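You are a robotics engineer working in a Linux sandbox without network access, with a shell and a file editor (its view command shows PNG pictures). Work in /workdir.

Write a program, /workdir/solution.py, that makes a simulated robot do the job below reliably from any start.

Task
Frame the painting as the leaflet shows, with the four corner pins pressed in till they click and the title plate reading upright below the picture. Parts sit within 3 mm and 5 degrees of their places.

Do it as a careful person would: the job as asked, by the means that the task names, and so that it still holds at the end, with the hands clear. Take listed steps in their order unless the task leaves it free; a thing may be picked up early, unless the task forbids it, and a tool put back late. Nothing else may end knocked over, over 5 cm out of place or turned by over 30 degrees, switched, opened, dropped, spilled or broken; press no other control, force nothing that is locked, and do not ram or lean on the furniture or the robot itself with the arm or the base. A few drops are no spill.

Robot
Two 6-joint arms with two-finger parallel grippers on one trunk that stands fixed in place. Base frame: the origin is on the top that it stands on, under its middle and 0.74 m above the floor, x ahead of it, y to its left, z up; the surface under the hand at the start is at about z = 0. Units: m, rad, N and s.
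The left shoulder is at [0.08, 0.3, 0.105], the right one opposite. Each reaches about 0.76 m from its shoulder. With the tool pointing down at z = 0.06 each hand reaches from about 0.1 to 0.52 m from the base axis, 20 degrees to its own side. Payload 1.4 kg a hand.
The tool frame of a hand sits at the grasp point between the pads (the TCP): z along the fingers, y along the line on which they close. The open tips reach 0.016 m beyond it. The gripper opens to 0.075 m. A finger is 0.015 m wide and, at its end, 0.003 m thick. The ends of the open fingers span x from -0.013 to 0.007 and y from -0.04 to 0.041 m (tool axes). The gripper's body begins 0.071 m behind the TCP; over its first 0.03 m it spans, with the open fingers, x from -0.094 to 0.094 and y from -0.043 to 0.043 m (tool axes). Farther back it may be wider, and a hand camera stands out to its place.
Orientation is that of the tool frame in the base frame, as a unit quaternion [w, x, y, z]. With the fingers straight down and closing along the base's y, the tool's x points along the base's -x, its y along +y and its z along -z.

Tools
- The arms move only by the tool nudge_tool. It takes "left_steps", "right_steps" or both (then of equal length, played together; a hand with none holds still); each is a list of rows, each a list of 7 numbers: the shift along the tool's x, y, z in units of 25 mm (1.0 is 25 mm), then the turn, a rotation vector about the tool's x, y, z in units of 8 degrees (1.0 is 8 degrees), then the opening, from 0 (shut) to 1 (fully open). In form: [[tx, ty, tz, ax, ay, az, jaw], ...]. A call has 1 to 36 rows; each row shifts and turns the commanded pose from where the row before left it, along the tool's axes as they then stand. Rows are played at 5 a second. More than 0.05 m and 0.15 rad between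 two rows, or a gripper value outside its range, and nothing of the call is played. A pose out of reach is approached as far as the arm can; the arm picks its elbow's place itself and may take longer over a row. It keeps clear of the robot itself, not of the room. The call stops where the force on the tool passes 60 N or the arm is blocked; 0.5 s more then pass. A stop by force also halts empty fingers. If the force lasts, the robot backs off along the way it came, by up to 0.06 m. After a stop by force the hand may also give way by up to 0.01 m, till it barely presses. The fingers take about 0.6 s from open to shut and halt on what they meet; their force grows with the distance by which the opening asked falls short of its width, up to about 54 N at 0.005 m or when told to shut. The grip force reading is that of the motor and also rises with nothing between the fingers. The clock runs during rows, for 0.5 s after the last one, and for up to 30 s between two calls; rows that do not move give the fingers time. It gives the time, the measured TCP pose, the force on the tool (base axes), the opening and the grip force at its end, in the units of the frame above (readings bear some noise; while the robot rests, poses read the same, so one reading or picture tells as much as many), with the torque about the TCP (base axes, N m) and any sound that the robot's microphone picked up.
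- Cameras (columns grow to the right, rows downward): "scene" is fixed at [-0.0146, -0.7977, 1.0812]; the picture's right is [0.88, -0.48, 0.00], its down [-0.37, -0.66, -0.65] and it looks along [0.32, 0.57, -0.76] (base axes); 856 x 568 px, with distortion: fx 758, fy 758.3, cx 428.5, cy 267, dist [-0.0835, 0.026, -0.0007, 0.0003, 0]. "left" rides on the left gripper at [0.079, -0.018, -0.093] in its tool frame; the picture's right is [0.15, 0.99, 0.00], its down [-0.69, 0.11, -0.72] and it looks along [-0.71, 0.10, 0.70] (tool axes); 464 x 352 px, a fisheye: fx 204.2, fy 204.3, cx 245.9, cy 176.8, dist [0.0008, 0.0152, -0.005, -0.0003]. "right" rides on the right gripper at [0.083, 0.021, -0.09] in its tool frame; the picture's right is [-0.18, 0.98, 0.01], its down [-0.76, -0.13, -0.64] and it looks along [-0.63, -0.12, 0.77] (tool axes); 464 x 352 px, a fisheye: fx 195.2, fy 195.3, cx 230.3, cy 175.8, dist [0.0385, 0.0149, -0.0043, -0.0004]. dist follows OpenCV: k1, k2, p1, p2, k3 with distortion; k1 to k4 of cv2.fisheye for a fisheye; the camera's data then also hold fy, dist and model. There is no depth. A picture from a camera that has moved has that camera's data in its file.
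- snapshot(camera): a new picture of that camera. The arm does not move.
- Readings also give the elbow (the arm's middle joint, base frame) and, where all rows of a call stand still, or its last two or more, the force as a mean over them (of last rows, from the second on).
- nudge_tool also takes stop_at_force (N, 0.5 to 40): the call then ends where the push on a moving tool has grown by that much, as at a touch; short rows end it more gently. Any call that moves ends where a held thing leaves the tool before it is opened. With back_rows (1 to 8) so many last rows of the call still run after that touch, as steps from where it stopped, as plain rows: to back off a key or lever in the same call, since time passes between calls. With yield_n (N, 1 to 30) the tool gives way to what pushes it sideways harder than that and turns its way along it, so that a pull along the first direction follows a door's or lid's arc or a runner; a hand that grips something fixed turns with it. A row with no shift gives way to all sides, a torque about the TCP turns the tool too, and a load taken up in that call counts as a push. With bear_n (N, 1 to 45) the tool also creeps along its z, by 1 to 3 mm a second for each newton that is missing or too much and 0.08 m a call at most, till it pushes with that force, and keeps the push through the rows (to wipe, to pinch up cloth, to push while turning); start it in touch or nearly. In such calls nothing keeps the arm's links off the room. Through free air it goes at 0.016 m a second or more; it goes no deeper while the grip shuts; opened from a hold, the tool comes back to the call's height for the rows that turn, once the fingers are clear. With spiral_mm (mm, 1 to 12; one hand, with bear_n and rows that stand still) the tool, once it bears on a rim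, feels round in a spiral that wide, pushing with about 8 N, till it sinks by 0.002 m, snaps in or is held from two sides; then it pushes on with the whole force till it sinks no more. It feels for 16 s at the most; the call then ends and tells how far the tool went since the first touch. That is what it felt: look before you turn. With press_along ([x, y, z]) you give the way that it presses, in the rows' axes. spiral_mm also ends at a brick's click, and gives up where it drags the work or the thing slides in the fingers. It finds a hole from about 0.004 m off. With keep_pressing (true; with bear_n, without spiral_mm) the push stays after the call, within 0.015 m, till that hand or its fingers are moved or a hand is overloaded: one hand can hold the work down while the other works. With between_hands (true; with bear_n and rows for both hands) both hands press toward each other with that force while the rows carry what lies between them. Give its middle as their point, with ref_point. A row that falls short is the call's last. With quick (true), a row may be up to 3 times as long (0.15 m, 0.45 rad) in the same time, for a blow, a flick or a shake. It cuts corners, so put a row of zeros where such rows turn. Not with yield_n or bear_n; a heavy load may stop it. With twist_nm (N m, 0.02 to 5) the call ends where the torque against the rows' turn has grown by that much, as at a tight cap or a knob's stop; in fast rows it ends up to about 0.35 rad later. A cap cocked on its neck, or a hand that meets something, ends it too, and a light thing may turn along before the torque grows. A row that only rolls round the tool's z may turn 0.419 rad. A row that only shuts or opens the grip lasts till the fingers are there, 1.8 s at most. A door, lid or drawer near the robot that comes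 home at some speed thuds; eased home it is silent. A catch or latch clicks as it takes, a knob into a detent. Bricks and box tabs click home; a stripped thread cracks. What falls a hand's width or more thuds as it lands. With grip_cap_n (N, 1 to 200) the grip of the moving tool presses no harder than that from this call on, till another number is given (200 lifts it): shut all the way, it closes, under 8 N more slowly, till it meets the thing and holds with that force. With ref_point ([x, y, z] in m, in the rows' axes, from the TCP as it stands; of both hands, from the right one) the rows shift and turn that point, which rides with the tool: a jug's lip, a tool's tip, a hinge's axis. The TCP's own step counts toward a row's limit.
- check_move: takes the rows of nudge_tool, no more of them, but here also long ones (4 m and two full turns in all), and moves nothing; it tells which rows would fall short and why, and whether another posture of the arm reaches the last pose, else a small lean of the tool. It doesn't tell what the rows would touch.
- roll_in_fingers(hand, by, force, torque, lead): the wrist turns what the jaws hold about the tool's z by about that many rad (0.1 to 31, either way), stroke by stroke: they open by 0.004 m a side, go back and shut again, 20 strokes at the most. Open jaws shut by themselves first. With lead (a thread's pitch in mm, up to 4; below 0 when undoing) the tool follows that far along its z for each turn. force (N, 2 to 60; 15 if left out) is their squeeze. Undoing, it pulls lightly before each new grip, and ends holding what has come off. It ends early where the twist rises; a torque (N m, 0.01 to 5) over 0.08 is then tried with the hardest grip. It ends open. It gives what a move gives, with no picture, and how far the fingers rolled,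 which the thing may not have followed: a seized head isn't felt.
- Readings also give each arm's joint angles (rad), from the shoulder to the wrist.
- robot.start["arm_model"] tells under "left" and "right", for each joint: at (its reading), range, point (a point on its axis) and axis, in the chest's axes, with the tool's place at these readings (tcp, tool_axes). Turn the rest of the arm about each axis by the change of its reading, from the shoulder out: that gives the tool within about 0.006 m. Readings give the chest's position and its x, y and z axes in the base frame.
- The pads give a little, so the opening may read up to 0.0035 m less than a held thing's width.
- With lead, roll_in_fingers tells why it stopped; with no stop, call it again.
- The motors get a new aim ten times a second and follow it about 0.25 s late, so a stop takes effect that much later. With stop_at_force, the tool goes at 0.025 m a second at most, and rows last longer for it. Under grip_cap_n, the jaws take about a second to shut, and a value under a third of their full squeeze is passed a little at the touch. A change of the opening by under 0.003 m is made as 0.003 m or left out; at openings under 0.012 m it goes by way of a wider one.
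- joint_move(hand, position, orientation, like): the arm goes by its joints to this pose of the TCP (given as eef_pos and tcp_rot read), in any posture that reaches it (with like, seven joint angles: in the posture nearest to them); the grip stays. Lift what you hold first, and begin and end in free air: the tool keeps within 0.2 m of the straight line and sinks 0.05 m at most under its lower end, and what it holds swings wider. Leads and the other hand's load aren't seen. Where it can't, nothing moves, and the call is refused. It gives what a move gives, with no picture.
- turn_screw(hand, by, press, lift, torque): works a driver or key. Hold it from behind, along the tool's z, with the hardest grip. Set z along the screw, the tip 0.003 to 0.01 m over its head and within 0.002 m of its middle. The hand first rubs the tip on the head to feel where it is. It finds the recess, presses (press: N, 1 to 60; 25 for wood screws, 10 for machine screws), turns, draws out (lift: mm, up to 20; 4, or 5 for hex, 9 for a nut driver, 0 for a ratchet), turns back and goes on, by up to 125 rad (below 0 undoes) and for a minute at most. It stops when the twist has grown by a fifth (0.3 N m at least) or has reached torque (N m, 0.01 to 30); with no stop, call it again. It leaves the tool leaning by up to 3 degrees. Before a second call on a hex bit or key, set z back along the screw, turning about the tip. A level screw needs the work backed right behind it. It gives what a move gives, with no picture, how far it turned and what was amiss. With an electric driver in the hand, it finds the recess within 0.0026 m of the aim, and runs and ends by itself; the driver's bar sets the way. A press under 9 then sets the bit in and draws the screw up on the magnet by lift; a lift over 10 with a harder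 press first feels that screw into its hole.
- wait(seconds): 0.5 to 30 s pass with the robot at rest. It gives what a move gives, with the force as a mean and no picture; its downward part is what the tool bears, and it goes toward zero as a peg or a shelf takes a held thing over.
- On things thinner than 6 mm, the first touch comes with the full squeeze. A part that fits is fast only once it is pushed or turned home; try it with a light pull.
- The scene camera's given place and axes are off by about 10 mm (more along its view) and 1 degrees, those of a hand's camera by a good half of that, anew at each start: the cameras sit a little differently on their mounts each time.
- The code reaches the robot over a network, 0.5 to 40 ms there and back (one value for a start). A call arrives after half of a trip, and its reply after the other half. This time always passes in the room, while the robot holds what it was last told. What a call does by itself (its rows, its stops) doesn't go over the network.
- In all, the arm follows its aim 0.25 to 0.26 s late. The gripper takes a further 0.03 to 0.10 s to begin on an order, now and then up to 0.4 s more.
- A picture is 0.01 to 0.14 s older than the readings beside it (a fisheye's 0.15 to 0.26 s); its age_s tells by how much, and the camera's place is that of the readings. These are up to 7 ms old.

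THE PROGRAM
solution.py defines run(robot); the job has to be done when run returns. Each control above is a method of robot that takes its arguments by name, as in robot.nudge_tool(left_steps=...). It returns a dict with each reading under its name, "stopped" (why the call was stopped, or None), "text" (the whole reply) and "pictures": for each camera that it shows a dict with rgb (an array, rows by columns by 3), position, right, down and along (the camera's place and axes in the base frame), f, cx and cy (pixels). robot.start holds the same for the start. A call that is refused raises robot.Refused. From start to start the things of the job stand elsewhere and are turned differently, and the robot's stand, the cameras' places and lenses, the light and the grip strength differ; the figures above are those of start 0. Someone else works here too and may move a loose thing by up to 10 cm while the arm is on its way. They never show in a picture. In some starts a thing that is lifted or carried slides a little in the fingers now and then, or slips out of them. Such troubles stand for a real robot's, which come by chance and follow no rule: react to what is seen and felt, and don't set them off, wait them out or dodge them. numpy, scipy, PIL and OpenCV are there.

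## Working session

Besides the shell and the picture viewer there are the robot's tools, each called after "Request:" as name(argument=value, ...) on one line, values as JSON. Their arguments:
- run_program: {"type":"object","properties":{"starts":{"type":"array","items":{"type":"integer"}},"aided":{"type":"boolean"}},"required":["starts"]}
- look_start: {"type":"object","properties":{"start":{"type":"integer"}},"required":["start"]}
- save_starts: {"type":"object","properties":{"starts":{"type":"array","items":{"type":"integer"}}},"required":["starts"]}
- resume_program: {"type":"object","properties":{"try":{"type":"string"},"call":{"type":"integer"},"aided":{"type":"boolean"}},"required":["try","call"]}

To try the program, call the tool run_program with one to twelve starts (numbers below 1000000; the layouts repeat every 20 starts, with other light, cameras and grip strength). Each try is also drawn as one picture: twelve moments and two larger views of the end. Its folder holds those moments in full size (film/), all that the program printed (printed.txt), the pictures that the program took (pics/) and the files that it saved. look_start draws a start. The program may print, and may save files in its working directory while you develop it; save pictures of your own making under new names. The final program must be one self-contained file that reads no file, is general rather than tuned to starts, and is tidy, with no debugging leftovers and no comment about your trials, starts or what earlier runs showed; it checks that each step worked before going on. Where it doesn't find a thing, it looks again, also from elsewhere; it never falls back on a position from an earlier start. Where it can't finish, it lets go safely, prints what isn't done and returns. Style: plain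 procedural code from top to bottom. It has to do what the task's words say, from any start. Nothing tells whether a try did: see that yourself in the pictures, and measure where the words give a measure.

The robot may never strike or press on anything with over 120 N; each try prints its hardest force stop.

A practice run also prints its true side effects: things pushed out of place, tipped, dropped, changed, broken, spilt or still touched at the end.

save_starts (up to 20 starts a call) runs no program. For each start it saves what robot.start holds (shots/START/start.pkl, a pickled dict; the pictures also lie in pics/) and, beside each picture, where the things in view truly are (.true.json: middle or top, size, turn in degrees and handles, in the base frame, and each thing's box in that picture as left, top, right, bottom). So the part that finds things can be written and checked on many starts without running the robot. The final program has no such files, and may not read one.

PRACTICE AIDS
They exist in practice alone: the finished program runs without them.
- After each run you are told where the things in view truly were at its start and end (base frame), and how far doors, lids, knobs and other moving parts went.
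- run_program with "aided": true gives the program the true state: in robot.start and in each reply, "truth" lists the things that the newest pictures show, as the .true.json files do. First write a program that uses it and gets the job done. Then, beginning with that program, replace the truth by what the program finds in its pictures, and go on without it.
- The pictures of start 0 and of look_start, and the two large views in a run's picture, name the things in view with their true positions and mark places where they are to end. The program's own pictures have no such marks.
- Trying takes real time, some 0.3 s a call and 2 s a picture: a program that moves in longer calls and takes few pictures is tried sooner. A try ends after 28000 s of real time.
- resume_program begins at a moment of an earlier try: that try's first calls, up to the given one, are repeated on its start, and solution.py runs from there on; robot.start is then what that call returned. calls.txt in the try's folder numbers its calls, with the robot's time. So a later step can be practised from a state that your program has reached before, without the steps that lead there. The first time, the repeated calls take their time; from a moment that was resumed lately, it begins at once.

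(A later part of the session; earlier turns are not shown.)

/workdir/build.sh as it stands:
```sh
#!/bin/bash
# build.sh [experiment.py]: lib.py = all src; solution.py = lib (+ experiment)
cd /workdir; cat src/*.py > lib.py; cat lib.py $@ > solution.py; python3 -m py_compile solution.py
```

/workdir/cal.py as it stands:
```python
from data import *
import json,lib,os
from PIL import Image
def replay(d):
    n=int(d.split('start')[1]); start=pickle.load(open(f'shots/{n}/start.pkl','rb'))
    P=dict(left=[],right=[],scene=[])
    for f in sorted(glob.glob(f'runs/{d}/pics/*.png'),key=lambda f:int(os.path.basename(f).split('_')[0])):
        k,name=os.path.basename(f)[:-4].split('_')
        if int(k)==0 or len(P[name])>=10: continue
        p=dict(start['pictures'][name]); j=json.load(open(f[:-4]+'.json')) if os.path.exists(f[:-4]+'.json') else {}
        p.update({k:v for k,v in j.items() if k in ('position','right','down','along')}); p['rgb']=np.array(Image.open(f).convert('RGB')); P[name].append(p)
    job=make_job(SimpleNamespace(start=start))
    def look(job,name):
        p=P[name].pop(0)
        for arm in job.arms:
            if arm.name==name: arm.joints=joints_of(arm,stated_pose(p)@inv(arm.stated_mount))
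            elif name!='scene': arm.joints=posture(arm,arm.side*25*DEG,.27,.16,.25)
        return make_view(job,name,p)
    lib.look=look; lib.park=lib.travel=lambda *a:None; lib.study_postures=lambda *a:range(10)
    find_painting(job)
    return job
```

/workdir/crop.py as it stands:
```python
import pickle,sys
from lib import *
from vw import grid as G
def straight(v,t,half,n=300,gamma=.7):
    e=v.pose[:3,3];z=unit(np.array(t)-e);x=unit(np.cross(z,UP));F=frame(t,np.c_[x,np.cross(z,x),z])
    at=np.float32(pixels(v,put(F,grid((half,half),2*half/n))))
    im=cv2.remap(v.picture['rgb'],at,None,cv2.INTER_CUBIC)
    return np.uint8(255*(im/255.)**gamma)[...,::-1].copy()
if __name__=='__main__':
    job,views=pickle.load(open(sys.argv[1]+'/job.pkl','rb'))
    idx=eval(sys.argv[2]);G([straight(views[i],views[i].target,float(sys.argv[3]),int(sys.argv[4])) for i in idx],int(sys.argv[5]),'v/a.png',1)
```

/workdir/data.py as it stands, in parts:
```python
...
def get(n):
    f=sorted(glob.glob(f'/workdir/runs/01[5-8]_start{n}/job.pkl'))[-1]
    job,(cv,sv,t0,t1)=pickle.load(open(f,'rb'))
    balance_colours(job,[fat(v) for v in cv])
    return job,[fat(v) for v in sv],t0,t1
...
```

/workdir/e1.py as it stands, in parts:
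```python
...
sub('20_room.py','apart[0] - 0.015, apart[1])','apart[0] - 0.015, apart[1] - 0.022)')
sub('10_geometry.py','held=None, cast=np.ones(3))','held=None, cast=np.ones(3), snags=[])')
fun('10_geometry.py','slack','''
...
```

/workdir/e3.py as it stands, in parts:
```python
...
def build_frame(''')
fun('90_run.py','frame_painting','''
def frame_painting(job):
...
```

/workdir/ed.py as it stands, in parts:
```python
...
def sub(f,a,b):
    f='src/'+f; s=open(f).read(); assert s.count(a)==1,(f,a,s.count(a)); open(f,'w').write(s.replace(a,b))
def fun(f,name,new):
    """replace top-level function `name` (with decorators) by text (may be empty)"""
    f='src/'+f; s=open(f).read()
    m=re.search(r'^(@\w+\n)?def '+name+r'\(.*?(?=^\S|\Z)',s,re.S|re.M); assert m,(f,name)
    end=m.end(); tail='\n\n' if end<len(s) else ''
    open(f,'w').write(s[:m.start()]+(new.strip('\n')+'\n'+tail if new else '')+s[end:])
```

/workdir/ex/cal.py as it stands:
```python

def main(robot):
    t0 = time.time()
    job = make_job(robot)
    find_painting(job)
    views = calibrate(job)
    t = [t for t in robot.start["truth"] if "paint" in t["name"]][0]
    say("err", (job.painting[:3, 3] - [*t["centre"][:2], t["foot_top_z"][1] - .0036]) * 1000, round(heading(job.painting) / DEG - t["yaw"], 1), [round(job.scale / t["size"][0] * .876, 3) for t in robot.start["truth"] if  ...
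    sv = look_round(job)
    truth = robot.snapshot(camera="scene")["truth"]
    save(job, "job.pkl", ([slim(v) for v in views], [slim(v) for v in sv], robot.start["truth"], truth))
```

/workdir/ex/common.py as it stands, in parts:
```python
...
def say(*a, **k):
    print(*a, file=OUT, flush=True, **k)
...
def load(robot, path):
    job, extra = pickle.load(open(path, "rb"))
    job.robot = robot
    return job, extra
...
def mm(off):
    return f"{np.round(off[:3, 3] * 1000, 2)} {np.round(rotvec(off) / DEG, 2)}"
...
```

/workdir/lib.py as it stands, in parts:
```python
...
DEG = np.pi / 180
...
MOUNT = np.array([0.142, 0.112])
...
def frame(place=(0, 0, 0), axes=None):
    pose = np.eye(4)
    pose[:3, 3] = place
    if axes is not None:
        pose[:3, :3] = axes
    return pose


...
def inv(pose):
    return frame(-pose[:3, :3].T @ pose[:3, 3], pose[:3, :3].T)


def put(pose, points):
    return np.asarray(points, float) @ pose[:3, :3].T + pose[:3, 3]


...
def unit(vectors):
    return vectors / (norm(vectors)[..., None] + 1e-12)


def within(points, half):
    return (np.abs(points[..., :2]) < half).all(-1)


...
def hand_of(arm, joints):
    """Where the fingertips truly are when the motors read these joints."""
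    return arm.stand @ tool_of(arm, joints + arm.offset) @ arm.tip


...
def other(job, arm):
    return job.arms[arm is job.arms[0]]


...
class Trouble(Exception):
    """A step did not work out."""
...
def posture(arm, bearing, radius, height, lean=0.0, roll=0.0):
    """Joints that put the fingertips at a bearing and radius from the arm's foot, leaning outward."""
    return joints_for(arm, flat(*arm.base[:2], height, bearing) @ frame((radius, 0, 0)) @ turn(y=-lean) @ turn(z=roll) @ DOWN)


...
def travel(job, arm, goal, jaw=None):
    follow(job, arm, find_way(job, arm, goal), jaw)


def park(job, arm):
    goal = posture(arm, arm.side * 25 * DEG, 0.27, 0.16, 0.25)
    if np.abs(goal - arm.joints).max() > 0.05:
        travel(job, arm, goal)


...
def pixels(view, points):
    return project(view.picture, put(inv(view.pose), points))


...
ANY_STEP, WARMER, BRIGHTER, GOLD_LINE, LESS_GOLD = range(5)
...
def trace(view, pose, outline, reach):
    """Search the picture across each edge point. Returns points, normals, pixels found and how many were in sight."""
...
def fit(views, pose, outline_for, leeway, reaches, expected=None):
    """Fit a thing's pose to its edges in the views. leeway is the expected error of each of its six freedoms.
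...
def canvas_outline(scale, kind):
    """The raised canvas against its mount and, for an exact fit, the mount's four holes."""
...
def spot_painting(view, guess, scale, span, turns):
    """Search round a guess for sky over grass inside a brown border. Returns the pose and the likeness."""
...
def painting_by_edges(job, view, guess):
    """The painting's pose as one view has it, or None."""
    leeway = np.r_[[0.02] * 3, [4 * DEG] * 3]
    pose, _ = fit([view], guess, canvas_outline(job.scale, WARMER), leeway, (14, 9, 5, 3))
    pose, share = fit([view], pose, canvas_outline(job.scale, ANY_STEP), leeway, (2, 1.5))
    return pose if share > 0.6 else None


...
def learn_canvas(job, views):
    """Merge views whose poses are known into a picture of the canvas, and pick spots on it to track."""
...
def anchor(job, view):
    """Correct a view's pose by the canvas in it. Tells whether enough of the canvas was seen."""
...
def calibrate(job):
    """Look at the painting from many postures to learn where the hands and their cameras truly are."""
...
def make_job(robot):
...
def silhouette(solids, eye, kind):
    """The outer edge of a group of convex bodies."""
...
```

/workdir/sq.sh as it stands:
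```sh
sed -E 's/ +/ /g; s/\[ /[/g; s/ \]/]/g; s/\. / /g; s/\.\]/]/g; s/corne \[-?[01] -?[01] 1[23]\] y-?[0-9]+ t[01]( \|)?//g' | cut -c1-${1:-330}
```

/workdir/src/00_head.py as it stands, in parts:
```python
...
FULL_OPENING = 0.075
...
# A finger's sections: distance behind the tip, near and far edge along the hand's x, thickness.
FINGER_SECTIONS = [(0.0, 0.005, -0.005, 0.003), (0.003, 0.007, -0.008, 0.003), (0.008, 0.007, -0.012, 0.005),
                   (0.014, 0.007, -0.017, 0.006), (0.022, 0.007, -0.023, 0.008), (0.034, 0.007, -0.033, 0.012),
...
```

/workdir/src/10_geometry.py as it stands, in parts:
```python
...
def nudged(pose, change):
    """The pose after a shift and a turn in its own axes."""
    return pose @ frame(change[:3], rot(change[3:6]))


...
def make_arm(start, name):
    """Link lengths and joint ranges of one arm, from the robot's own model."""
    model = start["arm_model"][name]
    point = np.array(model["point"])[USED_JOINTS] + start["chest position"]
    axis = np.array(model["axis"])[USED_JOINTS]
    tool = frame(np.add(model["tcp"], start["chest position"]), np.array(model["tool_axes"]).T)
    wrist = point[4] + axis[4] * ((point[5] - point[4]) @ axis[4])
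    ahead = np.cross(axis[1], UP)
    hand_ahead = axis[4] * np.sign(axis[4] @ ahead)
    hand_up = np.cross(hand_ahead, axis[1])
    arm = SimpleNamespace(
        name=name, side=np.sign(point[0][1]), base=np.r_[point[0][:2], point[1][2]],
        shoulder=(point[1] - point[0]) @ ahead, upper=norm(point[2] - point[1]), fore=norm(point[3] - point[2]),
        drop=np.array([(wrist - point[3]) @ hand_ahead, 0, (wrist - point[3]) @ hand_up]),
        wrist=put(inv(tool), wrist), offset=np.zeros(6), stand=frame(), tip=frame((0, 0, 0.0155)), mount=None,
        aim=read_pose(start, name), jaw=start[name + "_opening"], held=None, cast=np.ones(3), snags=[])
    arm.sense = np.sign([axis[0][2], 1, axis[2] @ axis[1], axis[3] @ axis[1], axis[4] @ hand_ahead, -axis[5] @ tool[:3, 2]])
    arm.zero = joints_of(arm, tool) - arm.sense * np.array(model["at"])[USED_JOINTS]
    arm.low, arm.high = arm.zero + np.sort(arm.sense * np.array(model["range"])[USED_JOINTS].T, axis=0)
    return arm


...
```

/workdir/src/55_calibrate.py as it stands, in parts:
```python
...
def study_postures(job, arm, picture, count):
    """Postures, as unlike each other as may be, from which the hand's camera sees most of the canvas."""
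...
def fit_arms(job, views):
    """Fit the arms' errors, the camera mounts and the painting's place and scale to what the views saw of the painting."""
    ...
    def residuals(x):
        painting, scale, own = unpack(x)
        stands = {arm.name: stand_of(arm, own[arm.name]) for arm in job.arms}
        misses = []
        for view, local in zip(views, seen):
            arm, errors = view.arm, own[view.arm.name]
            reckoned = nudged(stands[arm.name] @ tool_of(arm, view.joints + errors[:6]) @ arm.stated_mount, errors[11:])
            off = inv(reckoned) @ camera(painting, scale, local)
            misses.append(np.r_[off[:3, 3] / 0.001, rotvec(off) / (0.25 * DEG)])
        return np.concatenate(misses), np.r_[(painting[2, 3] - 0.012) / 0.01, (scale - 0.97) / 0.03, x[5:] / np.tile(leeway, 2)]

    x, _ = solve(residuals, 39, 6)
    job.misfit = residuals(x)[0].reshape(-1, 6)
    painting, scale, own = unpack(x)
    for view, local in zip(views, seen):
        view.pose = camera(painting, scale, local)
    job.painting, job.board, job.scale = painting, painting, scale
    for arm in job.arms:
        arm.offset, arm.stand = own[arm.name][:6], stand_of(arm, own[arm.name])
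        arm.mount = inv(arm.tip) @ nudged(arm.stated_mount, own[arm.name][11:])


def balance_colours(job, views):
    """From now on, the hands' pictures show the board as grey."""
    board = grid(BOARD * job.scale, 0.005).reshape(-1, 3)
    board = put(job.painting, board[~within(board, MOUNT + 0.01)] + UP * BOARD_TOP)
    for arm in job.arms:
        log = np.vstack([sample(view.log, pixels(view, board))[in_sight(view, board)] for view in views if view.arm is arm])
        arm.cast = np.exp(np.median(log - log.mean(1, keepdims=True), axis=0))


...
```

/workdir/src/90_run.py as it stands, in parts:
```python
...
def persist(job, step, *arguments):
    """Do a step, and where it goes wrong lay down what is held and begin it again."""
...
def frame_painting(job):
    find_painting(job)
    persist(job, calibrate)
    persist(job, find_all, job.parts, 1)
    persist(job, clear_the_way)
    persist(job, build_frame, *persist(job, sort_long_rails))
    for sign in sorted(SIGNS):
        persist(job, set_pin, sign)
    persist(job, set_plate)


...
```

View /workdir/v/a.png

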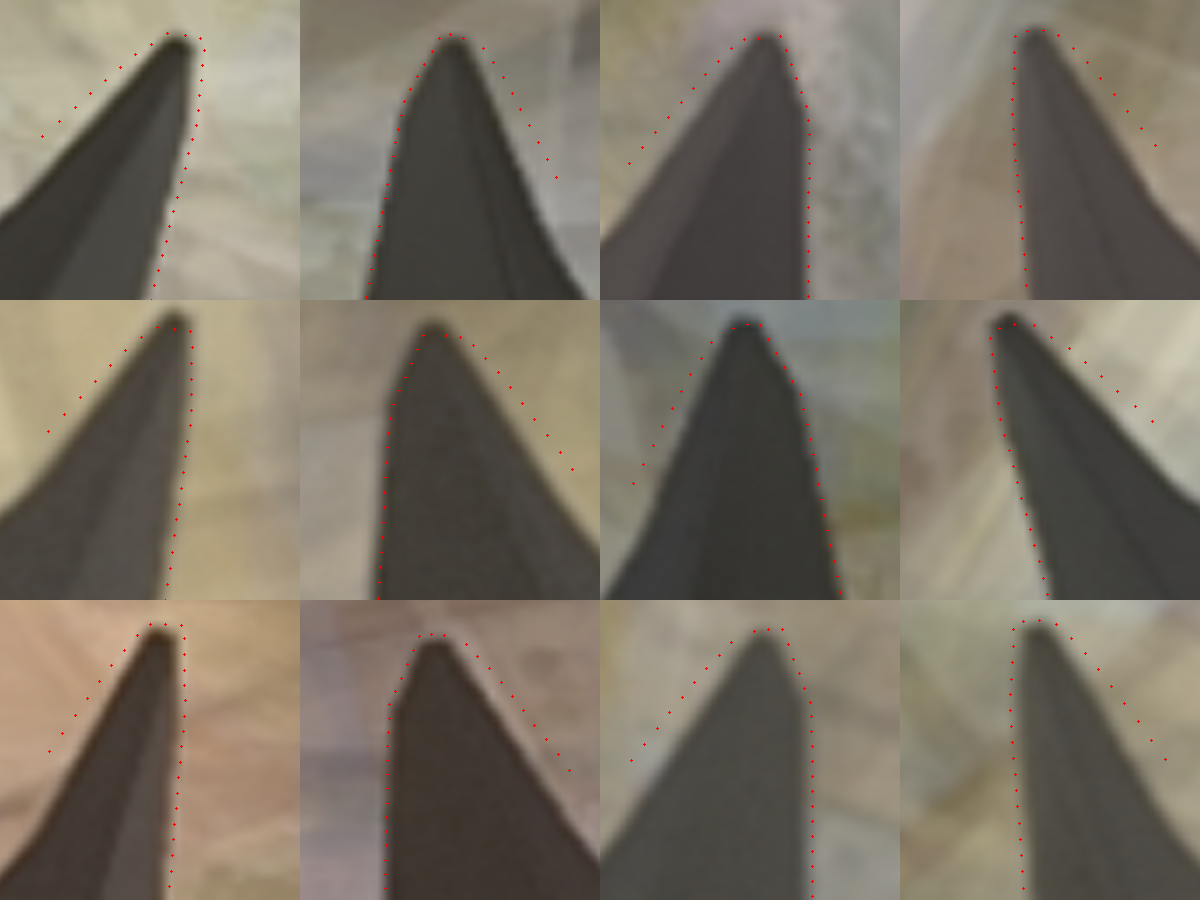

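```bash
cd /workdir && cat > t55.py <<'E'
from data import *
from scipy.optimize import least_squares
out=pickle.load(open('fingers.pkl','rb'))
def solid(p,side,op):
    x0,x1,t0,z0,x2,t1,t2=p[:7]/1000
    P=np.array([(x0,0,z0),(x0,t0,z0),(x1,0,z0),(x1,t0,z0),(.007,0,-.006),(.007,0,-.03),(.007,t1,-.03),(x2,0,-.03),(x2,t2,-.03)])
    return (P+(0,op/2+p[7]/1000,0))*(1,side,1)
p=np.array([4,-4,2,0,-26,8,3,0.])
def outl(p,op):
    def f(eye):
        r=np.vstack([silhouette([solid(p,s,op)],eye,BRIGHTER) for s in (-1,1)]); return r[r[:,2]>-.02]
    return f
offs=np.zeros((len(out),3))
for it in range(3):
    D=[]
    for (d,name,vs),o in zip(out,offs):
        v=SimpleNamespace(**vars(vs[0])); v.pose=v.arm.mount; v.rgb=np.float32(np.mean([w.picture['rgb'] for w in vs],axis=0)); v.clear=v.clear*0+1
        pts,n,found,_=trace(v,frame(o/1000),outl(p,v.arm.opening)(v.pose[:3,3]),3 if it==0 else 1.5); D.append((v,np.sign(pts[:,1]),found))
    def res(x):
        R=[]
        for (v,side,found),o in zip(D,x[8:].reshape(-1,3)):
            for s in (-1,1):
                u=pixels(v,solid(x,s,v.arm.opening)+o/1000); h=u[cv2.convexHull(np.float32(u),returnPoints=False).ravel()]
                e=unit(np.roll(h,-1,0)-h); nn=e[:,::-1]*[1,-1]
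                R.append(((found[side==s][:,None]-h)*nn).sum(-1).max(1)/.3)
        return np.r_[np.concatenate(R),x[8:]/1.0,x[3]/.01,x[7]/.01]
    r=least_squares(res,np.r_[p,offs.ravel()],loss='soft_l1',max_nfev=30); p=r.x[:8]; offs=r.x[8:].reshape(-1,3)
    print(p.round(2),np.sqrt(np.mean(r.fun**2)),offs.mean(0),offs.std(0))
for (d,name,vs),o in zip(out,offs): print(d,name,o.round(1))
E
python3 t55.py
```

```text
[  6.29  -4.32   2.61  -0.   -28.97   7.72   2.57   0.  ] 0.7089606580592361 [-0.136 -0.044 -0.777] [0.448 0.547 1.071]
[  6.14  -4.66   2.61  -0.   -28.98   7.64   9.     0.  ] 0.6334928503569833 [ 0.03  -0.043 -0.932] [0.447 0.56  1.105]
[  6.03  -4.72   2.66  -0.   -29.19   7.6    8.82   0.  ] 0.6521530204445986 [ 0.093 -0.042 -0.968] [0.449 0.563 1.108]
runs/045_start22 left [-0.1 -0.6 -1.6]
runs/045_start22 right [-0.1  0.2 -1. ]
runs/045_start26 left [ 0.1 -0.6  0.7]
runs/045_start26 right [ 0.2  0.2 -0.3]
runs/045_start28 left [-0.2 -0.6 -1.7]
runs/045_start28 right [ 0.3  0.4 -2.4]
runs/045_start33 left [ 0.1 -0.9  0.7]
runs/045_start33 right [ 0.2 -0.  -1.1]
runs/049_start22 left [-0.2 -0.5 -0. ]
runs/049_start22 right [ 0.1  0.2 -0.4]
runs/049_start24 left [-0.4 -0.3 -0.6]
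runs/049_start24 right [ 1.3  0.4 -1.6]
runs/049_start25 left [-0.  -0.3 -2. ]
runs/049_start25 right [ 0.1  0.6 -1.6]
runs/049_start33 left [0.6 0.  1.1]
runs/049_start33 right [ 0.1  0.  -0.2]
runs/051_start23 left [-1.  -0.2  0.4]
runs/051_start23 right [ 0.1  0.  -0.9]
runs/051_start35 left [ 0.  -0.3 -2.4]
runs/051_start35 right [-0.8  0.6 -0.5]
runs/051_start39 left [ 0.3  0.  -1. ]
runs/051_start39 right [ 0.6  0.3 -0.9]
runs/051_start40 left [ 0.7 -1.1 -3.3]
runs/051_start40 right [ 0.1  1.6 -2.6]
```

```bash
cd /workdir && cat ed.py && cat > t56.py <<'E'
from cal import *
J={}
for d in sys.argv[1:]:
    job=replay(d); views=calibrate(job); J[d]=job
    print(d,len(views),round(job.scale,4),job.painting[:3,3].round(4),np.sqrt((job.misfit**2).mean(0)).round(1),[(a.mount[:3,3]*1000).round(1) for a in job.arms],[(a.offset/DEG).round(1) for a in job.arms])
    out=[]
    for k,arm in enumerate(job.arms):
        ref=make_job(job.robot).arms[k]
        for b,r,l in ((-60,.45,.2),(0,.3,0),(0,.55,.5),(30,.4,.2)):
            out.append(put(inv(job.painting),hand_of(arm,posture(ref,arm.side*b*DEG,r,.01,l))[:3,3])[2]*1000)
    print('     z',np.round(out,1))
E
time python3 t56.py 045_start22 049_start22 045_start33 049_start33 051_start40 051_start35
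```

```text
import re
def sub(f,a,b):
    f='src/'+f; s=open(f).read(); assert s.count(a)==1,(f,a,s.count(a)); open(f,'w').write(s.replace(a,b))
def fun(f,name,new):
    """replace top-level function `name` (with decorators) by text (may be empty)"""
    f='src/'+f; s=open(f).read()
    m=re.search(r'^(@\w+\n)?def '+name+r'\(.*?(?=^\S|\Z)',s,re.S|re.M); assert m,(f,name)
    end=m.end(); tail='\n\n' if end<len(s) else ''
    open(f,'w').write(s[:m.start()]+(new.strip('\n')+'\n'+tail if new else '')+s[end:])
045_start22 20 0.9302 [ 0.394 -0.     0.014] [0.5 0.6 0.8 0.4 0.7 0.4] [array([  83.4,  -13.3, -106.7]), array([  79.7,   17. , -112.4])] [array([ 0.2,  0. , -0.3, -1.4, -1. , -3.1]), array([ 0.2,  0.1, -0. , -2.8, -1.1, -3.1])]
     z [-4.3 -3.   1.4 -0.  -2.5 -1.8  6.3  2.2]
049_start22 19 0.9276 [ 0.394 -0.001  0.013] [0.6 0.5 0.6 0.4 0.6 0.4] [array([  83.3,  -12.9, -105.2]), array([  80.1,   17. , -111.7])] [array([ 0.3,  0.2, -0.1, -1.7, -1. , -3.2]), array([ 0.1, -0. , -0.1, -2.7, -1.2, -3.2])]
     z [-3.4 -1.5  2.8  1.3 -1.8 -1.3  7.   2.9]
045_start33 15 0.9387 [ 0.389 -0.008  0.006] [0.7 0.4 0.5 0.4 0.4 0.6] [array([  76.2,  -10.1, -104.9]), array([  86. ,   21.7, -107.4])] [array([-0.1,  0.1, -0.1, -3.4,  1.7, -2.1]), array([-0.2,  0.1, -0.1, -1.5,  1.2, -2.2])]
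     z [ 6.8  5.9 14.6 10.   4.   6.3 11.2  9.6]
049_start33 16 0.9374 [ 0.388 -0.007  0.005] [0.6 0.4 0.5 0.3 0.6 0.6] [array([  75.9,  -10.1, -104. ]), array([  86.2,   22.1, -106.6])] [array([-0.3,  0.1,  0.1, -3.5,  1.7, -2. ]), array([-0.1,  0.2,  0.1, -1.9,  1. , -2.4])]
     z [ 7.7  6.  13.9  9.4  4.8  6.2  9.9  8.7]
051_start40 13 0.948 [0.403 0.046 0.015] [0.9 1.  0.8 1.  0.6 0.8] [array([  87.8,  -17.4, -105.9]), array([  78.8,   21.7, -103.9])] [array([ 0.1,  0.5,  0.2, -0.9,  0. , -1.5]), array([ 0.2, -0.3,  0.1,  0.3, -1. , -1.1])]
     z [-5.8 -4.  -4.2 -3.7 -5.5 -5.7 -4.8 -5.5]
051_start35 14 0.9619 [0.413 0.297 0.011] [0.4 0.5 0.6 0.6 0.6 0.5] [array([ 73.6, -13.8, -97.6]), array([  79.7,   13.5, -107.5])] [array([ 0. ,  0.5, -0.1,  3.5, -0.5, -0.5]), array([ 0.3, -0.1, -0.1,  1.8, -1. ,  1.3])]
     z [-5.8  0.4 -7.5 -2.4 -1.9  0.7 -1.5 -0. ]
real	1m5.131s
user	1m2.657s
sys	0m1.435s
```

```bash
cd /workdir && cat > e.py <<'E'
from ed import *
sub('00_head.py','''FINGER_SECTIONS = [''','''FINGERTIP_AS_SEEN = [(0.001, 0.0062, -0.0047, 0.0026), (0.031, 0.007, -0.029, 0.0076)]
FINGER_SECTIONS = [''')
sub('55_calibrate.py','''        return np.concatenate(misses), np.r_[(painting[2, 3] - 0.012) / 0.01, (scale - 0.97) / 0.03, x[5:] / np.tile(leeway, 2)]
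''','''        tips = [put(inv(arm.tip) @ nudged(arm.stated_mount, own[arm.name][11:]), arm.tips_seen) / 0.0003
                for arm in job.arms if arm.tips_seen is not None]
        return np.concatenate(misses), np.hstack([(painting[2, 3] - 0.012) / 0.01, (scale - 0.97) / 0.03, x[5:] / np.tile(leeway, 2), *tips])
''')
sub('55_calibrate.py','''    job.painting, job.board, job.scale = painting, painting, scale
''','''    job.painting, job.board, job.scale = painting, painting @ inv(job.painting) @ job.board, scale
''')
sub('55_calibrate.py','''arm.cast = np.exp(''','''arm.cast = arm.cast * np.exp(''')
sub('10_geometry.py','''mount=None,''','''mount=None, tips_seen=None,''')
fun('55_calibrate.py','calibrate','''
def see_fingertips(arm, views):
    """Where the middle between the open fingertips lies in the camera's frame, or None."""
    rgb = np.mean([view.rgb for view in views], axis=0)
    view = SimpleNamespace(picture=arm.lens, rgb=rgb, pose=arm.mount, clear=np.ones(rgb.shape[:2], np.uint8))
    tip = np.array([(x, arm.opening / 2 + y, -back) for back, near, far, thick in FINGERTIP_AS_SEEN for x in (near, far) for y in (0, thick)])
    outline = np.vstack([silhouette([tip * (1, side, 1)], arm.mount[:3, 3], ANY_STEP) for side in (-1, 1)])
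    pose, share = fit([view], frame(), lambda eye: outline[outline[:, 2] > -0.02], np.r_[[0.003] * 3, [1e-4] * 3], (5, 3, 2, 1.5))
    return put(inv(arm.mount), pose[:3, 3]) if share > 0.7 else None


def calibrate(job):
    """Look at the painting from many postures to learn where the hands and their cameras truly are."""
    every, views = [], []
    for arm in job.arms:
        park(job, other(job, arm))
        for joints in study_postures(job, arm, arm.lens, 10):
            travel(job, arm, joints, FULL_OPENING)
            view = look(job, arm.name)
            every.append(view)
            guess, _ = spot_painting(view, job.painting, job.scale, 0.06, np.arange(-10, 11, 2) * DEG)
            pose = painting_by_edges(job, view, guess)
            if pose is not None:
                view.pose = job.painting @ inv(pose) @ view.pose
                views.append(view)
                fit_arms(job, views)
        if sum(view.arm is arm for view in views) < 3:
            raise Trouble(f"the {arm.name} camera could not make out the painting")
        arm.tips_seen = see_fingertips(arm, every[-10:])
    for _ in range(2):
        learn_canvas(job, views)
        for view in every:
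            view.pose = hand_of(view.arm, view.joints) @ view.arm.mount
        views = [view for view in every if anchor(job, view) and anchor(job, view)] or views
        fit_arms(job, views)
    learn_canvas(job, views)
    balance_colours(job, views)
    say("calibrated", len(views), round(job.scale, 4), np.sqrt((job.misfit ** 2).mean(0)).round(1), [arm.tips_seen is not None for arm in job.arms])  #DEBUG
    return views  #DEBUG
''')
E
python3 e.py; ./build.sh; sed -i 's/^from PIL import Image/from PIL import Image\nlib.say=lambda *a,**k:None; lib.keep=lib.truth=lambda *a,**k:None/' cal.py; python3 t56.py 045_start22 049_start22 045_start33 049_start33 051_start40 051_start35
```

```text
045_start22 20 0.9309 [ 0.394 -0.     0.014] [0.5 0.6 0.9 0.4 0.7 0.4] [array([  83.6,  -12.5, -106.4]), array([  80. ,   17.1, -112.9])] [array([ 0.2,  0.1, -0.2, -1.5, -1. , -2.8]), array([ 0.2,  0.1, -0. , -2.9, -1.2, -3.2])]
     z [-3.9 -2.5  1.8  0.4 -2.7 -1.9  6.2  2.2]
049_start22 20 0.9297 [ 0.394 -0.001  0.014] [0.5 0.6 0.6 0.4 0.6 0.5] [array([  83.5,  -12.4, -106.4]), array([  80.1,   17. , -112.8])] [array([ 0.3,  0.2, -0.1, -1.7, -1. , -3. ]), array([ 0.1, -0.1, -0.1, -2.7, -1.2, -3.2])]
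     z [-4.1 -2.   2.5  1.  -2.3 -1.7  6.7  2.6]
045_start33 20 0.9409 [ 0.389 -0.007  0.006] [0.5 0.6 0.5 0.3 0.5 0.6] [array([  76.3,   -9. , -106.5]), array([  86.4,   21.4, -107.4])] [array([-0.1,  0. , -0.2, -3.3,  1.6, -1.6]), array([-0.2,  0.2, -0.1, -1.8,  1.2, -2.3])]
     z [ 6.3  5.5 14.7  9.8  4.4  7.  11.7 10.2]
049_start33 20 0.9413 [ 0.388 -0.007  0.005] [0.5 0.6 0.5 0.3 0.7 0.6] [array([  76.4,   -9. , -106.5]), array([  86.4,   21.3, -107.2])] [array([-0.3, -0. ,  0.1, -3.5,  1.7, -1.6]), array([-0.1,  0.3,  0.1, -2. ,  1. , -2.7])]
     z [ 6.8  5.4 14.   9.5  5.   6.7 10.8  9.4]
051_start40 20 0.947 [0.403 0.046 0.015] [1.6 1.1 0.9 1.1 0.9 0.8] [array([  87.2,  -16.2, -104.3]), array([  79.2,   20. , -104. ])] [array([ 0.2,  0.6,  0.3, -1.3, -0.2, -1.4]), array([ 0.1, -0.3,  0.2,  0.2, -1. , -1.6])]
     z [-4.3 -3.2 -3.2 -3.3 -5.9 -6.8 -6.5 -7. ]
051_start35 20 0.9656 [0.413 0.297 0.012] [0.8 0.9 0.7 0.8 0.7 0.6] [array([ 74. , -13.2, -96.9]), array([  81.5,   12.9, -110.7])] [array([ 0. ,  0.7, -0.2,  3.5, -0.5, -0.3]), array([ 0.2, -0.1, -0.1,  1.7, -1.1,  1.2])]
     z [-4.7  1.4 -6.8 -2.  -3.7 -1.8 -4.3 -2.8]
```

```bash
cd /workdir && cat > t57.py <<'E'
from cal import *
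for d in sys.argv[1:]:
    job=replay(d); views=calibrate(job); n=d.split('start')[1]
    T=json.load(open(glob.glob(f'shots/{n}/pics/*scene.true.json')[0])); T=T if isinstance(T,list) else T.get('things',T)
    t=[t for t in T if 'paint' in t['name']][0]; r=[max(t['size']) for t in T if 'rail' in t['name']]
    p,s=fit(views,job.painting,canvas_outline(job.scale,ANY_STEP),np.r_[[.002]*3,[DEG]*3],(2,1.5))
    print(d,len(views),round(job.scale,4),np.round(np.sort(t['size'])[1:]/[.224,.284],3),round(max(r)/.32,3),((job.painting[:3,3]-(*t['centre'][:2],t['foot_top_z'][1]-.0036))*1000).round(1),mm(inv(job.painting)@p),round(s,2),[a.tips_seen is not None for a in job.arms])
E
(python3 t57.py 045_start22 045_start33 051_start40 051_start35 049_start24 > o1.txt &  python3 t57.py 049_start25 045_start26 045_start28 051_start23 051_start39 >o2.txt; wait); cat o1.txt o2.txt
```

```text
045_start22 20 0.9309 [0.933 0.93 ] 0.931 [1.7 0.7 2.6] [ 0.    0.02 -0.04] [ 0.01 -0.   -0.02] 0.73 [True, True]
045_start33 20 0.9409 [0.942 0.94 ] 0.938 [ 1.5 -1.2  2.5] [ 0.17 -0.27 -0.03] [ 0.11 -0.   -0.01] 0.72 [True, True]
051_start40 20 0.947 [0.951 0.951] 0.95 [0.3 0.8 3.1] [0.15 0.1  0.61] [-0.83  0.04 -0.14] 0.56 [True, True]
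051_start35 20 0.9656 [0.964 0.961] 0.963 [1.5 0.2 3.7] [ 0.18  0.2  -0.15] [0.08 0.15 0.02] 0.62 [True, True]
049_start25 20 0.9646 [0.969 0.965] 0.966 [ 0.7 -0.1  2.9] [-0.11 -0.09  0.03] [0.04 0.03 0.06] 0.7 [True, True]
045_start26 20 0.966 [0.969 0.968] 0.966 [ 0.1 -0.1  0.9] [-0.05  0.1  -0.04] [ 0.06  0.02 -0.02] 0.65 [True, True]
045_start28 20 0.933 [0.933 0.933] 0.934 [1.  0.9 3. ] [0. 0. 0.] [ 0.05 -0.02 -0.02] 0.68 [True, True]Traceback (most recent call last):
  File "/workdir/t57.py", line 3, in <module>
    job=replay(d); views=calibrate(job); n=d.split('start')[1]
                         ~~~~~~~~~^^^^^
  File "/workdir/lib.py", line 967, in calibrate
    view = look(job, arm.name)
  File "/workdir/cal.py", line 15, in look
    p=P[name].pop(0)
IndexError: pop from empty list
Traceback (most recent call last):
  File "/workdir/t57.py", line 3, in <module>
    job=replay(d); views=calibrate(job); n=d.split('start')[1]
  File "/workdir/cal.py", line 6, in replay
    n=int(d.split('start')[1]); start=pickle.load(open(f'shots/{n}/start.pkl','rb'))
                                                  ~~~~^^^^^^^^^^^^^^^^^^^^^^^^^^^^^
FileNotFoundError: [Errno 2] No such file or directory: 'shots/24/start.pkl'
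```

```bash
cd /workdir && cat > e.py <<'E'
from ed import *
sub('55_calibrate.py','''or views
''','''or views
        pose, _ = fit(views, job.painting, canvas_outline(job.scale, ANY_STEP), np.r_[[0.002] * 3, [DEG] * 3], (2, 1.5))
        for view in views:
            view.pose = job.painting @ inv(pose) @ view.pose
''')
sub('90_run.py','''    persist(job, clear_the_way)
''','''    covered = any(within(put(inv(job.painting) @ part.pose, part.points), MOUNT).any() for part in job.parts if part.pose is not None)
    persist(job, clear_the_way)
    if covered:
        persist(job, calibrate)
''')
E
python3 e.py; ./build.sh; sed -n '1,75p' runs/051_start35/out.txt | bash sq.sh 200
```

```text
=== MARK calibrate call 43 t 83.9 real 59 cpu 11
=== MARK find_all call 65 t 136.4 real 118 cpu 32
clear corner pin 2.5870785672271888
take corner pin left score 0.9 [-1.46 -2.12 -0.19] [0.28 -0.06 0.85] cost 2.6 [0.31 -0.04 -0.95]
 opening 0.0152 0.0156 [0.43 0.02 0.04] [0.01 0.15 -0.3]
 in hand 0.81 [-1.16 -0.07 -0.13] [-0 0.5 -0.02] 0.0152
=== MARK clear_the_way call 83 t 201.1 real 176 cpu 45
drilled [1.98, 0.04]
=== MARK sort_long_rails call 88 t 214.3 real 192 cpu 46
plan long rail [-0.223 0 -0.009] (2.7, True)
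take long rail left score 0.79 [-8.41 -1.65 0.07] [0.01 -0.01 0.12] cost 2.7 [-0 -0 -1]
 opening 0.0224 0.0231 [-1.46 -0.6 0.26] [-0.02 -0.38 -0.06]
 in hand 0.84 [-0.81 -0.18 -0.78] [-0.1 1.23 -0.24] 0.0224
 see long rail True [[-8.7, -0.3, -0.3], [-8.7, -0.8, -0.5]]
 T paint [-2 -2 -4] long [-8 -1 9] y0 t0
 poke left [0.24 0.24 -0.94] [0.66 0.66 0.34] [0.4 -0.5 -5] [5.65 4.59 -0.17]
 see long rail True [[-1.1, 0.2, -0.4], [-1.1, -0.8, -0.4]]
 T paint [-1 -1 -5] long [-2 -0 9] y-1 t0
plan long rail [-0.289 0.069 -0.009] (4.0, True)
take long rail left score 0.87 [-4.42 -3.26 1.44] [0.12 -0 0.24] cost 4.0 [0.31 -0.03 -0.95]
 opening 0.0224 0.0231 [2.6 -1.05 0.12] [0.24 0.41 -0.29]
 in hand 0.65 [-2.88 -0.17 -2.39] [-0.3 0.46 -0.07] 0.0224
 see long rail True [[6.1, -1.9, 0.1], [6.0, 5.4, -0.1]]
 T paint [-1 -0 -3] drill [6 1 13] y1 t2 | long [-1 -0 9] y-1 t0
 poke left [0 0 -1] [-1 -0 0] [0.1 -0.6 -1.7] [3.08 -3.74 -0.12]
 see long rail True [[0.5, -2.0, -0.0], [0.4, 6.4, 0.3]]
 T paint [1 -1 -4] drill [0 1 13] y1 t2 | long [-1 -0 9] y-1 t0
 draw long rail left 0.0084 [0.8 -15.6 1.2]
 see long rail False [[-3.2, -4.2, -0.0], [-3.2, 0.5, -0.0]]
 T paint [0 0 -5] drill [-1 -22 4] y0 t25 | long [-2 -0 9] y-1 t0
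TROUBLE the long rail does not lie as it should
=== MARK build_frame call 202 t 421.2 real 369 cpu 56
 see long rail True [[-1.3, -0.1, -0.3], [-1.3, -1.0, -0.3]]
 T paint [-1 -1 -4] drill [-0 -22 4] y0 t25 | long [-2 -0 9] y-1 t0
 not at its place long rail 0.28
plan long rail [-0.006 -0.119 0.005] None
 poke left [0 0 -1] [0.08 -1 0] [1.3 -1.1 0.5] [4.01 1.48 -0.45]
plan long rail [0.002 -0.134 0.001] None
 poke left [-0.28 -0.19 -0.94] [-0.78 -0.53 0.34] [-1.8 1.8 6.3] [-2.02 1.54 6.68]
plan long rail [0.014 -0.122 0.002] None
 poke left [0.61 0.21 -0.77] [0.72 0.25 0.64] [0.9 0 12] [-3.58 -7.31 6.62]
plan long rail [0.015 -0.121 0.002] None
 poke left [0.61 0.21 -0.77] [0.72 0.25 0.64] [0.2 0.9 14.5] [-4.15 -8.19 8.16]
plan long rail [0.017 -0.121 0.004] None
 poke left [0.61 0.21 -0.77] [0.72 0.25 0.64] [-1 -0.8 8.5] [-2.84 -5.14 4.16]
plan long rail [0.017 -0.121 0.007] None
 poke left [0.31 -0.15 -0.94] [0.85 -0.41 0.34] [0.6 -0.9 3.7] [3.91 -3.09 1.64]
plan long rail [0.023 -0.13 0.007] None
 poke left [-0.32 -0.11 -0.94] [-0.89 -0.31 0.34] [-16.7 7.6 12.4] [4.06 -3.91 15.53]
 not at its place long rail 0.29
plan long rail [-0.002 -0.147 -0.007] (2.3, True)
take long rail left score 0.79 [-1.35 -2.46 1.59] [0.07 -0.48 0.21] cost 2.3 [0 -0 -1]
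 opening 0.0224 0.0231 [-0.78 0.1 0.92] [-0.4 -0.02 0.19]
 in hand 0.79 [0.59 -0.29 -0.77] [-0.29 -0 0.41] 0.0224
 see long rail True [[1.3, 0.5, -0.1], [1.3, 0.3, -0.3]]
 T paint [-0 -0 -3] drill [1 -0 9] y0 t0 | long [-2 -1 9] y0 t0
clear corner pin 3.229801612355455
take corner pin left score 0.91 [0.17 1.57 0.36] [0.04 -0.13 0.24] cost 3.2 [-0.05 0.3 -0.95]
 opening 0.0 0.0156 [-0.82 -4.22 4.58] [0.58 -0.29 0.02]
clear title plate 1.5279886544620762
take title plate left score 0.95 [-1.33 0.72 0.97] [-1.34 -0.05 -0.26] cost 1.5 [0.14 0.04 -0.99]
 opening 0.0144 0.0154 [0.19 -0.9 0.21] [-0.16 0.02 -0.31]
 in hand 0.91 [0.76 0.16 0.22] [0.01 -1.34 1.08] 0.0144
clear corner pin 2.4985817870716045
take corner pin left score 0.9 [0.83 -0.23 0.22] [0 -0.02 -0.96] cost 2.5 [-0 -0 -1]
 opening 0.0 0.0156 [-1.02 -0.09 2.69] [0.01 -0.14 0]
clear corner pin 2.634849736108366
take corner pin left score 0.9 [-0.53 -2.08 0.04] [0.07 -0.06 0.48] cost 2.6 [0.12 0.1 -0.99]
 opening 0.0 0.0156 [0.16 10.67 4.1] [-2.51 -0.31 0.39]
clear corner pin 3.6071343227590424
take corner pin left score 0.91 [1.91 -0.17 0.33] [-0.01 -0.45 1.6] cost 3.6 [-0.15 0.21 -0.97]
 opening 0.0148 0.0156 [-0.74 0.05 0.48] [-0.15 0.22 -0.18]
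 ! 474 {} stopped in row 3 (left hand): the held thing left the tool; the commanded pose is now the measured one
TROUBLE the corner pin slipped out of the fingers
=== MARK build_frame call 476 t 1185.8 real 991 cpu 259
```

```bash
cd /workdir && cat t50.py; ls runs/051_start35 | tr '\n' ' '; python3 t50.py runs/051_start35/k001_again.pkl runs/051_start35/k014_rail.pkl runs/051_start35/k017_rail.pkl
```

```text
from data import *
import sys
rows=[]
for f in sys.argv[1:]:
    job,part,vs=K(f); v=vs[0]
    im=np.uint8(255*(v.picture['rgb']/255.)**.6)[...,::-1].copy(); im=cv2.resize(im,None,fx=1.5,fy=1.5,interpolation=cv2.INTER_CUBIC)
    P=[]
    for lo,hi in [(np.r_[-BOARD,0],np.r_[BOARD,BOARD_TOP])]+FIXTURES[2:]:
        c=[(lo[0],lo[1]),(hi[0],lo[1]),(hi[0],hi[1]),(lo[0],hi[1])]
        for a,b in zip(c,c[1:]+c[:1]): P.append(put(job.board,np.linspace(np.r_[a,hi[2]],np.r_[b,hi[2]],30)*job.scale))
    for p in job.parts:
        if p.pose is not None: P.append(outline_of(job,p,p.pose,False)(v.pose[:3,3])[::2,:3])
    P=np.vstack(P)
    for q in pixels(v,P)[in_sight(v,P)]: cv2.circle(im,np.int32(np.round((q+.5)*1.5-.5)),1,(0,255,0),-1)
    cv2.putText(im,f[-22:-4],(5,15),0,.5,(0,0,255),1); rows.append(im[:420])
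cv2.imwrite('v/a.png',np.vstack([np.hstack((rows[i:i+2]+[rows[0]*0])[:2]) for i in range(0,len(rows),2)]))
calls.txt film film.png k001_again.pkl k002_again.pkl k003_hand.pkl k004_again.pkl k005_again.pkl k006_again.pkl k007_again.pkl k008_hand.pkl k009_rail.pkl k010_rail.pkl k011_again.pkl k012_again.pkl k013_hand.pkl k014_rail.pkl k015_rail.pkl k016_rail.pkl k017_rail.pkl k018_again.pkl k019_again.pkl k020_again.pkl k021_again.pkl k022_again.pkl k023_again.pkl k024_again.pkl k025_again.pkl k026_again.pkl k027_again.pkl k028_hand.pkl k029_rail.pkl k030_again.pkl k031_again.pkl k032_again.pkl k033_again.pkl k034_hand.pkl k035_again.pkl k036_again.pkl k037_again.pkl k038_again.pkl k039_again.pkl k040_again.pkl k041_rail.pkl k042_rail.pkl k043_rail.pkl k044_again.pkl k045_again.pkl k046_again.pkl k047_again.pkl k048_again.pkl k049_again.pkl k050_again.pkl k051_again.pkl k052_again.pkl k053_again.pkl k054_again.pkl k055_again.pkl k056_again.pkl k057_again.pkl k058_again.pkl k059_again.pkl k060_again.pkl k061_again.pkl k062_again.pkl k063_again.pkl k064_again.pkl k065_again.pkl k066_again.pkl k067_again.pkl k068_again.pkl k069_again.pkl k070_again.pkl k071_again.pkl k072_again.pkl k073_again.pkl k074_again.pkl k075_again.pkl k076_again.pkl k077_again.pkl k078_rail.pkl k079_rail.pkl k080_rail.pkl k081_again.pkl k082_again.pkl k083_again.pkl k084_again.pkl k085_again.pkl k086_again.pkl k087_hand.pkl k088_again.pkl k089_again.pkl k090_hand.pkl k091_rail.pkl k092_rail.pkl k093_again.pkl k094_again.pkl k095_hand.pkl k096_rail.pkl k097_rail.pkl k098_again.pkl k099_again.pkl k100_again.pkl k101_hand.pkl k102_sight.pkl k103_sight.pkl k104_sight.pkl k105_sight.pkl k106_sight.pkl k107_press.pkl k108_again.pkl k109_again.pkl k110_hand.pkl k111_again.pkl k112_again.pkl k113_hand.pkl k114_sight.pkl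 k115_press.pkl k116_again.pkl k117_again.pkl k118_hand.pkl k119_sight.pkl k120_sight.pkl k121_press.pkl k122_seat.pkl k123_press.pkl k124_again.pkl k125_again.pkl k126_again.pkl k127_again.pkl k128_again.pkl k129_again.pkl k130_again.pkl k131_again.pkl k132_again.pkl k133_again.pkl k134_again.pkl k135_again.pkl k136_again.pkl k137_again.pkl m1032.pkl m1114.pkl m1218.pkl m1254.pkl m1267.pkl m1269.pkl m1271.pkl m1273.pkl m1275.pkl m1277.pkl m1310.pkl m1312.pkl m1315.pkl m202.pkl m43.pkl m476.pkl m566.pkl m568.pkl m65.pkl m83.pkl m88.pkl m887.pkl out.txt pics printed.txt solution.py 
```

```bash
cd /workdir && d=runs/051_start35; python3 t50.py $d/k001_again.pkl $d/k007_again.pkl $d/k014_rail.pkl $d/k018_again.pkl
```

```text
(no output)
```

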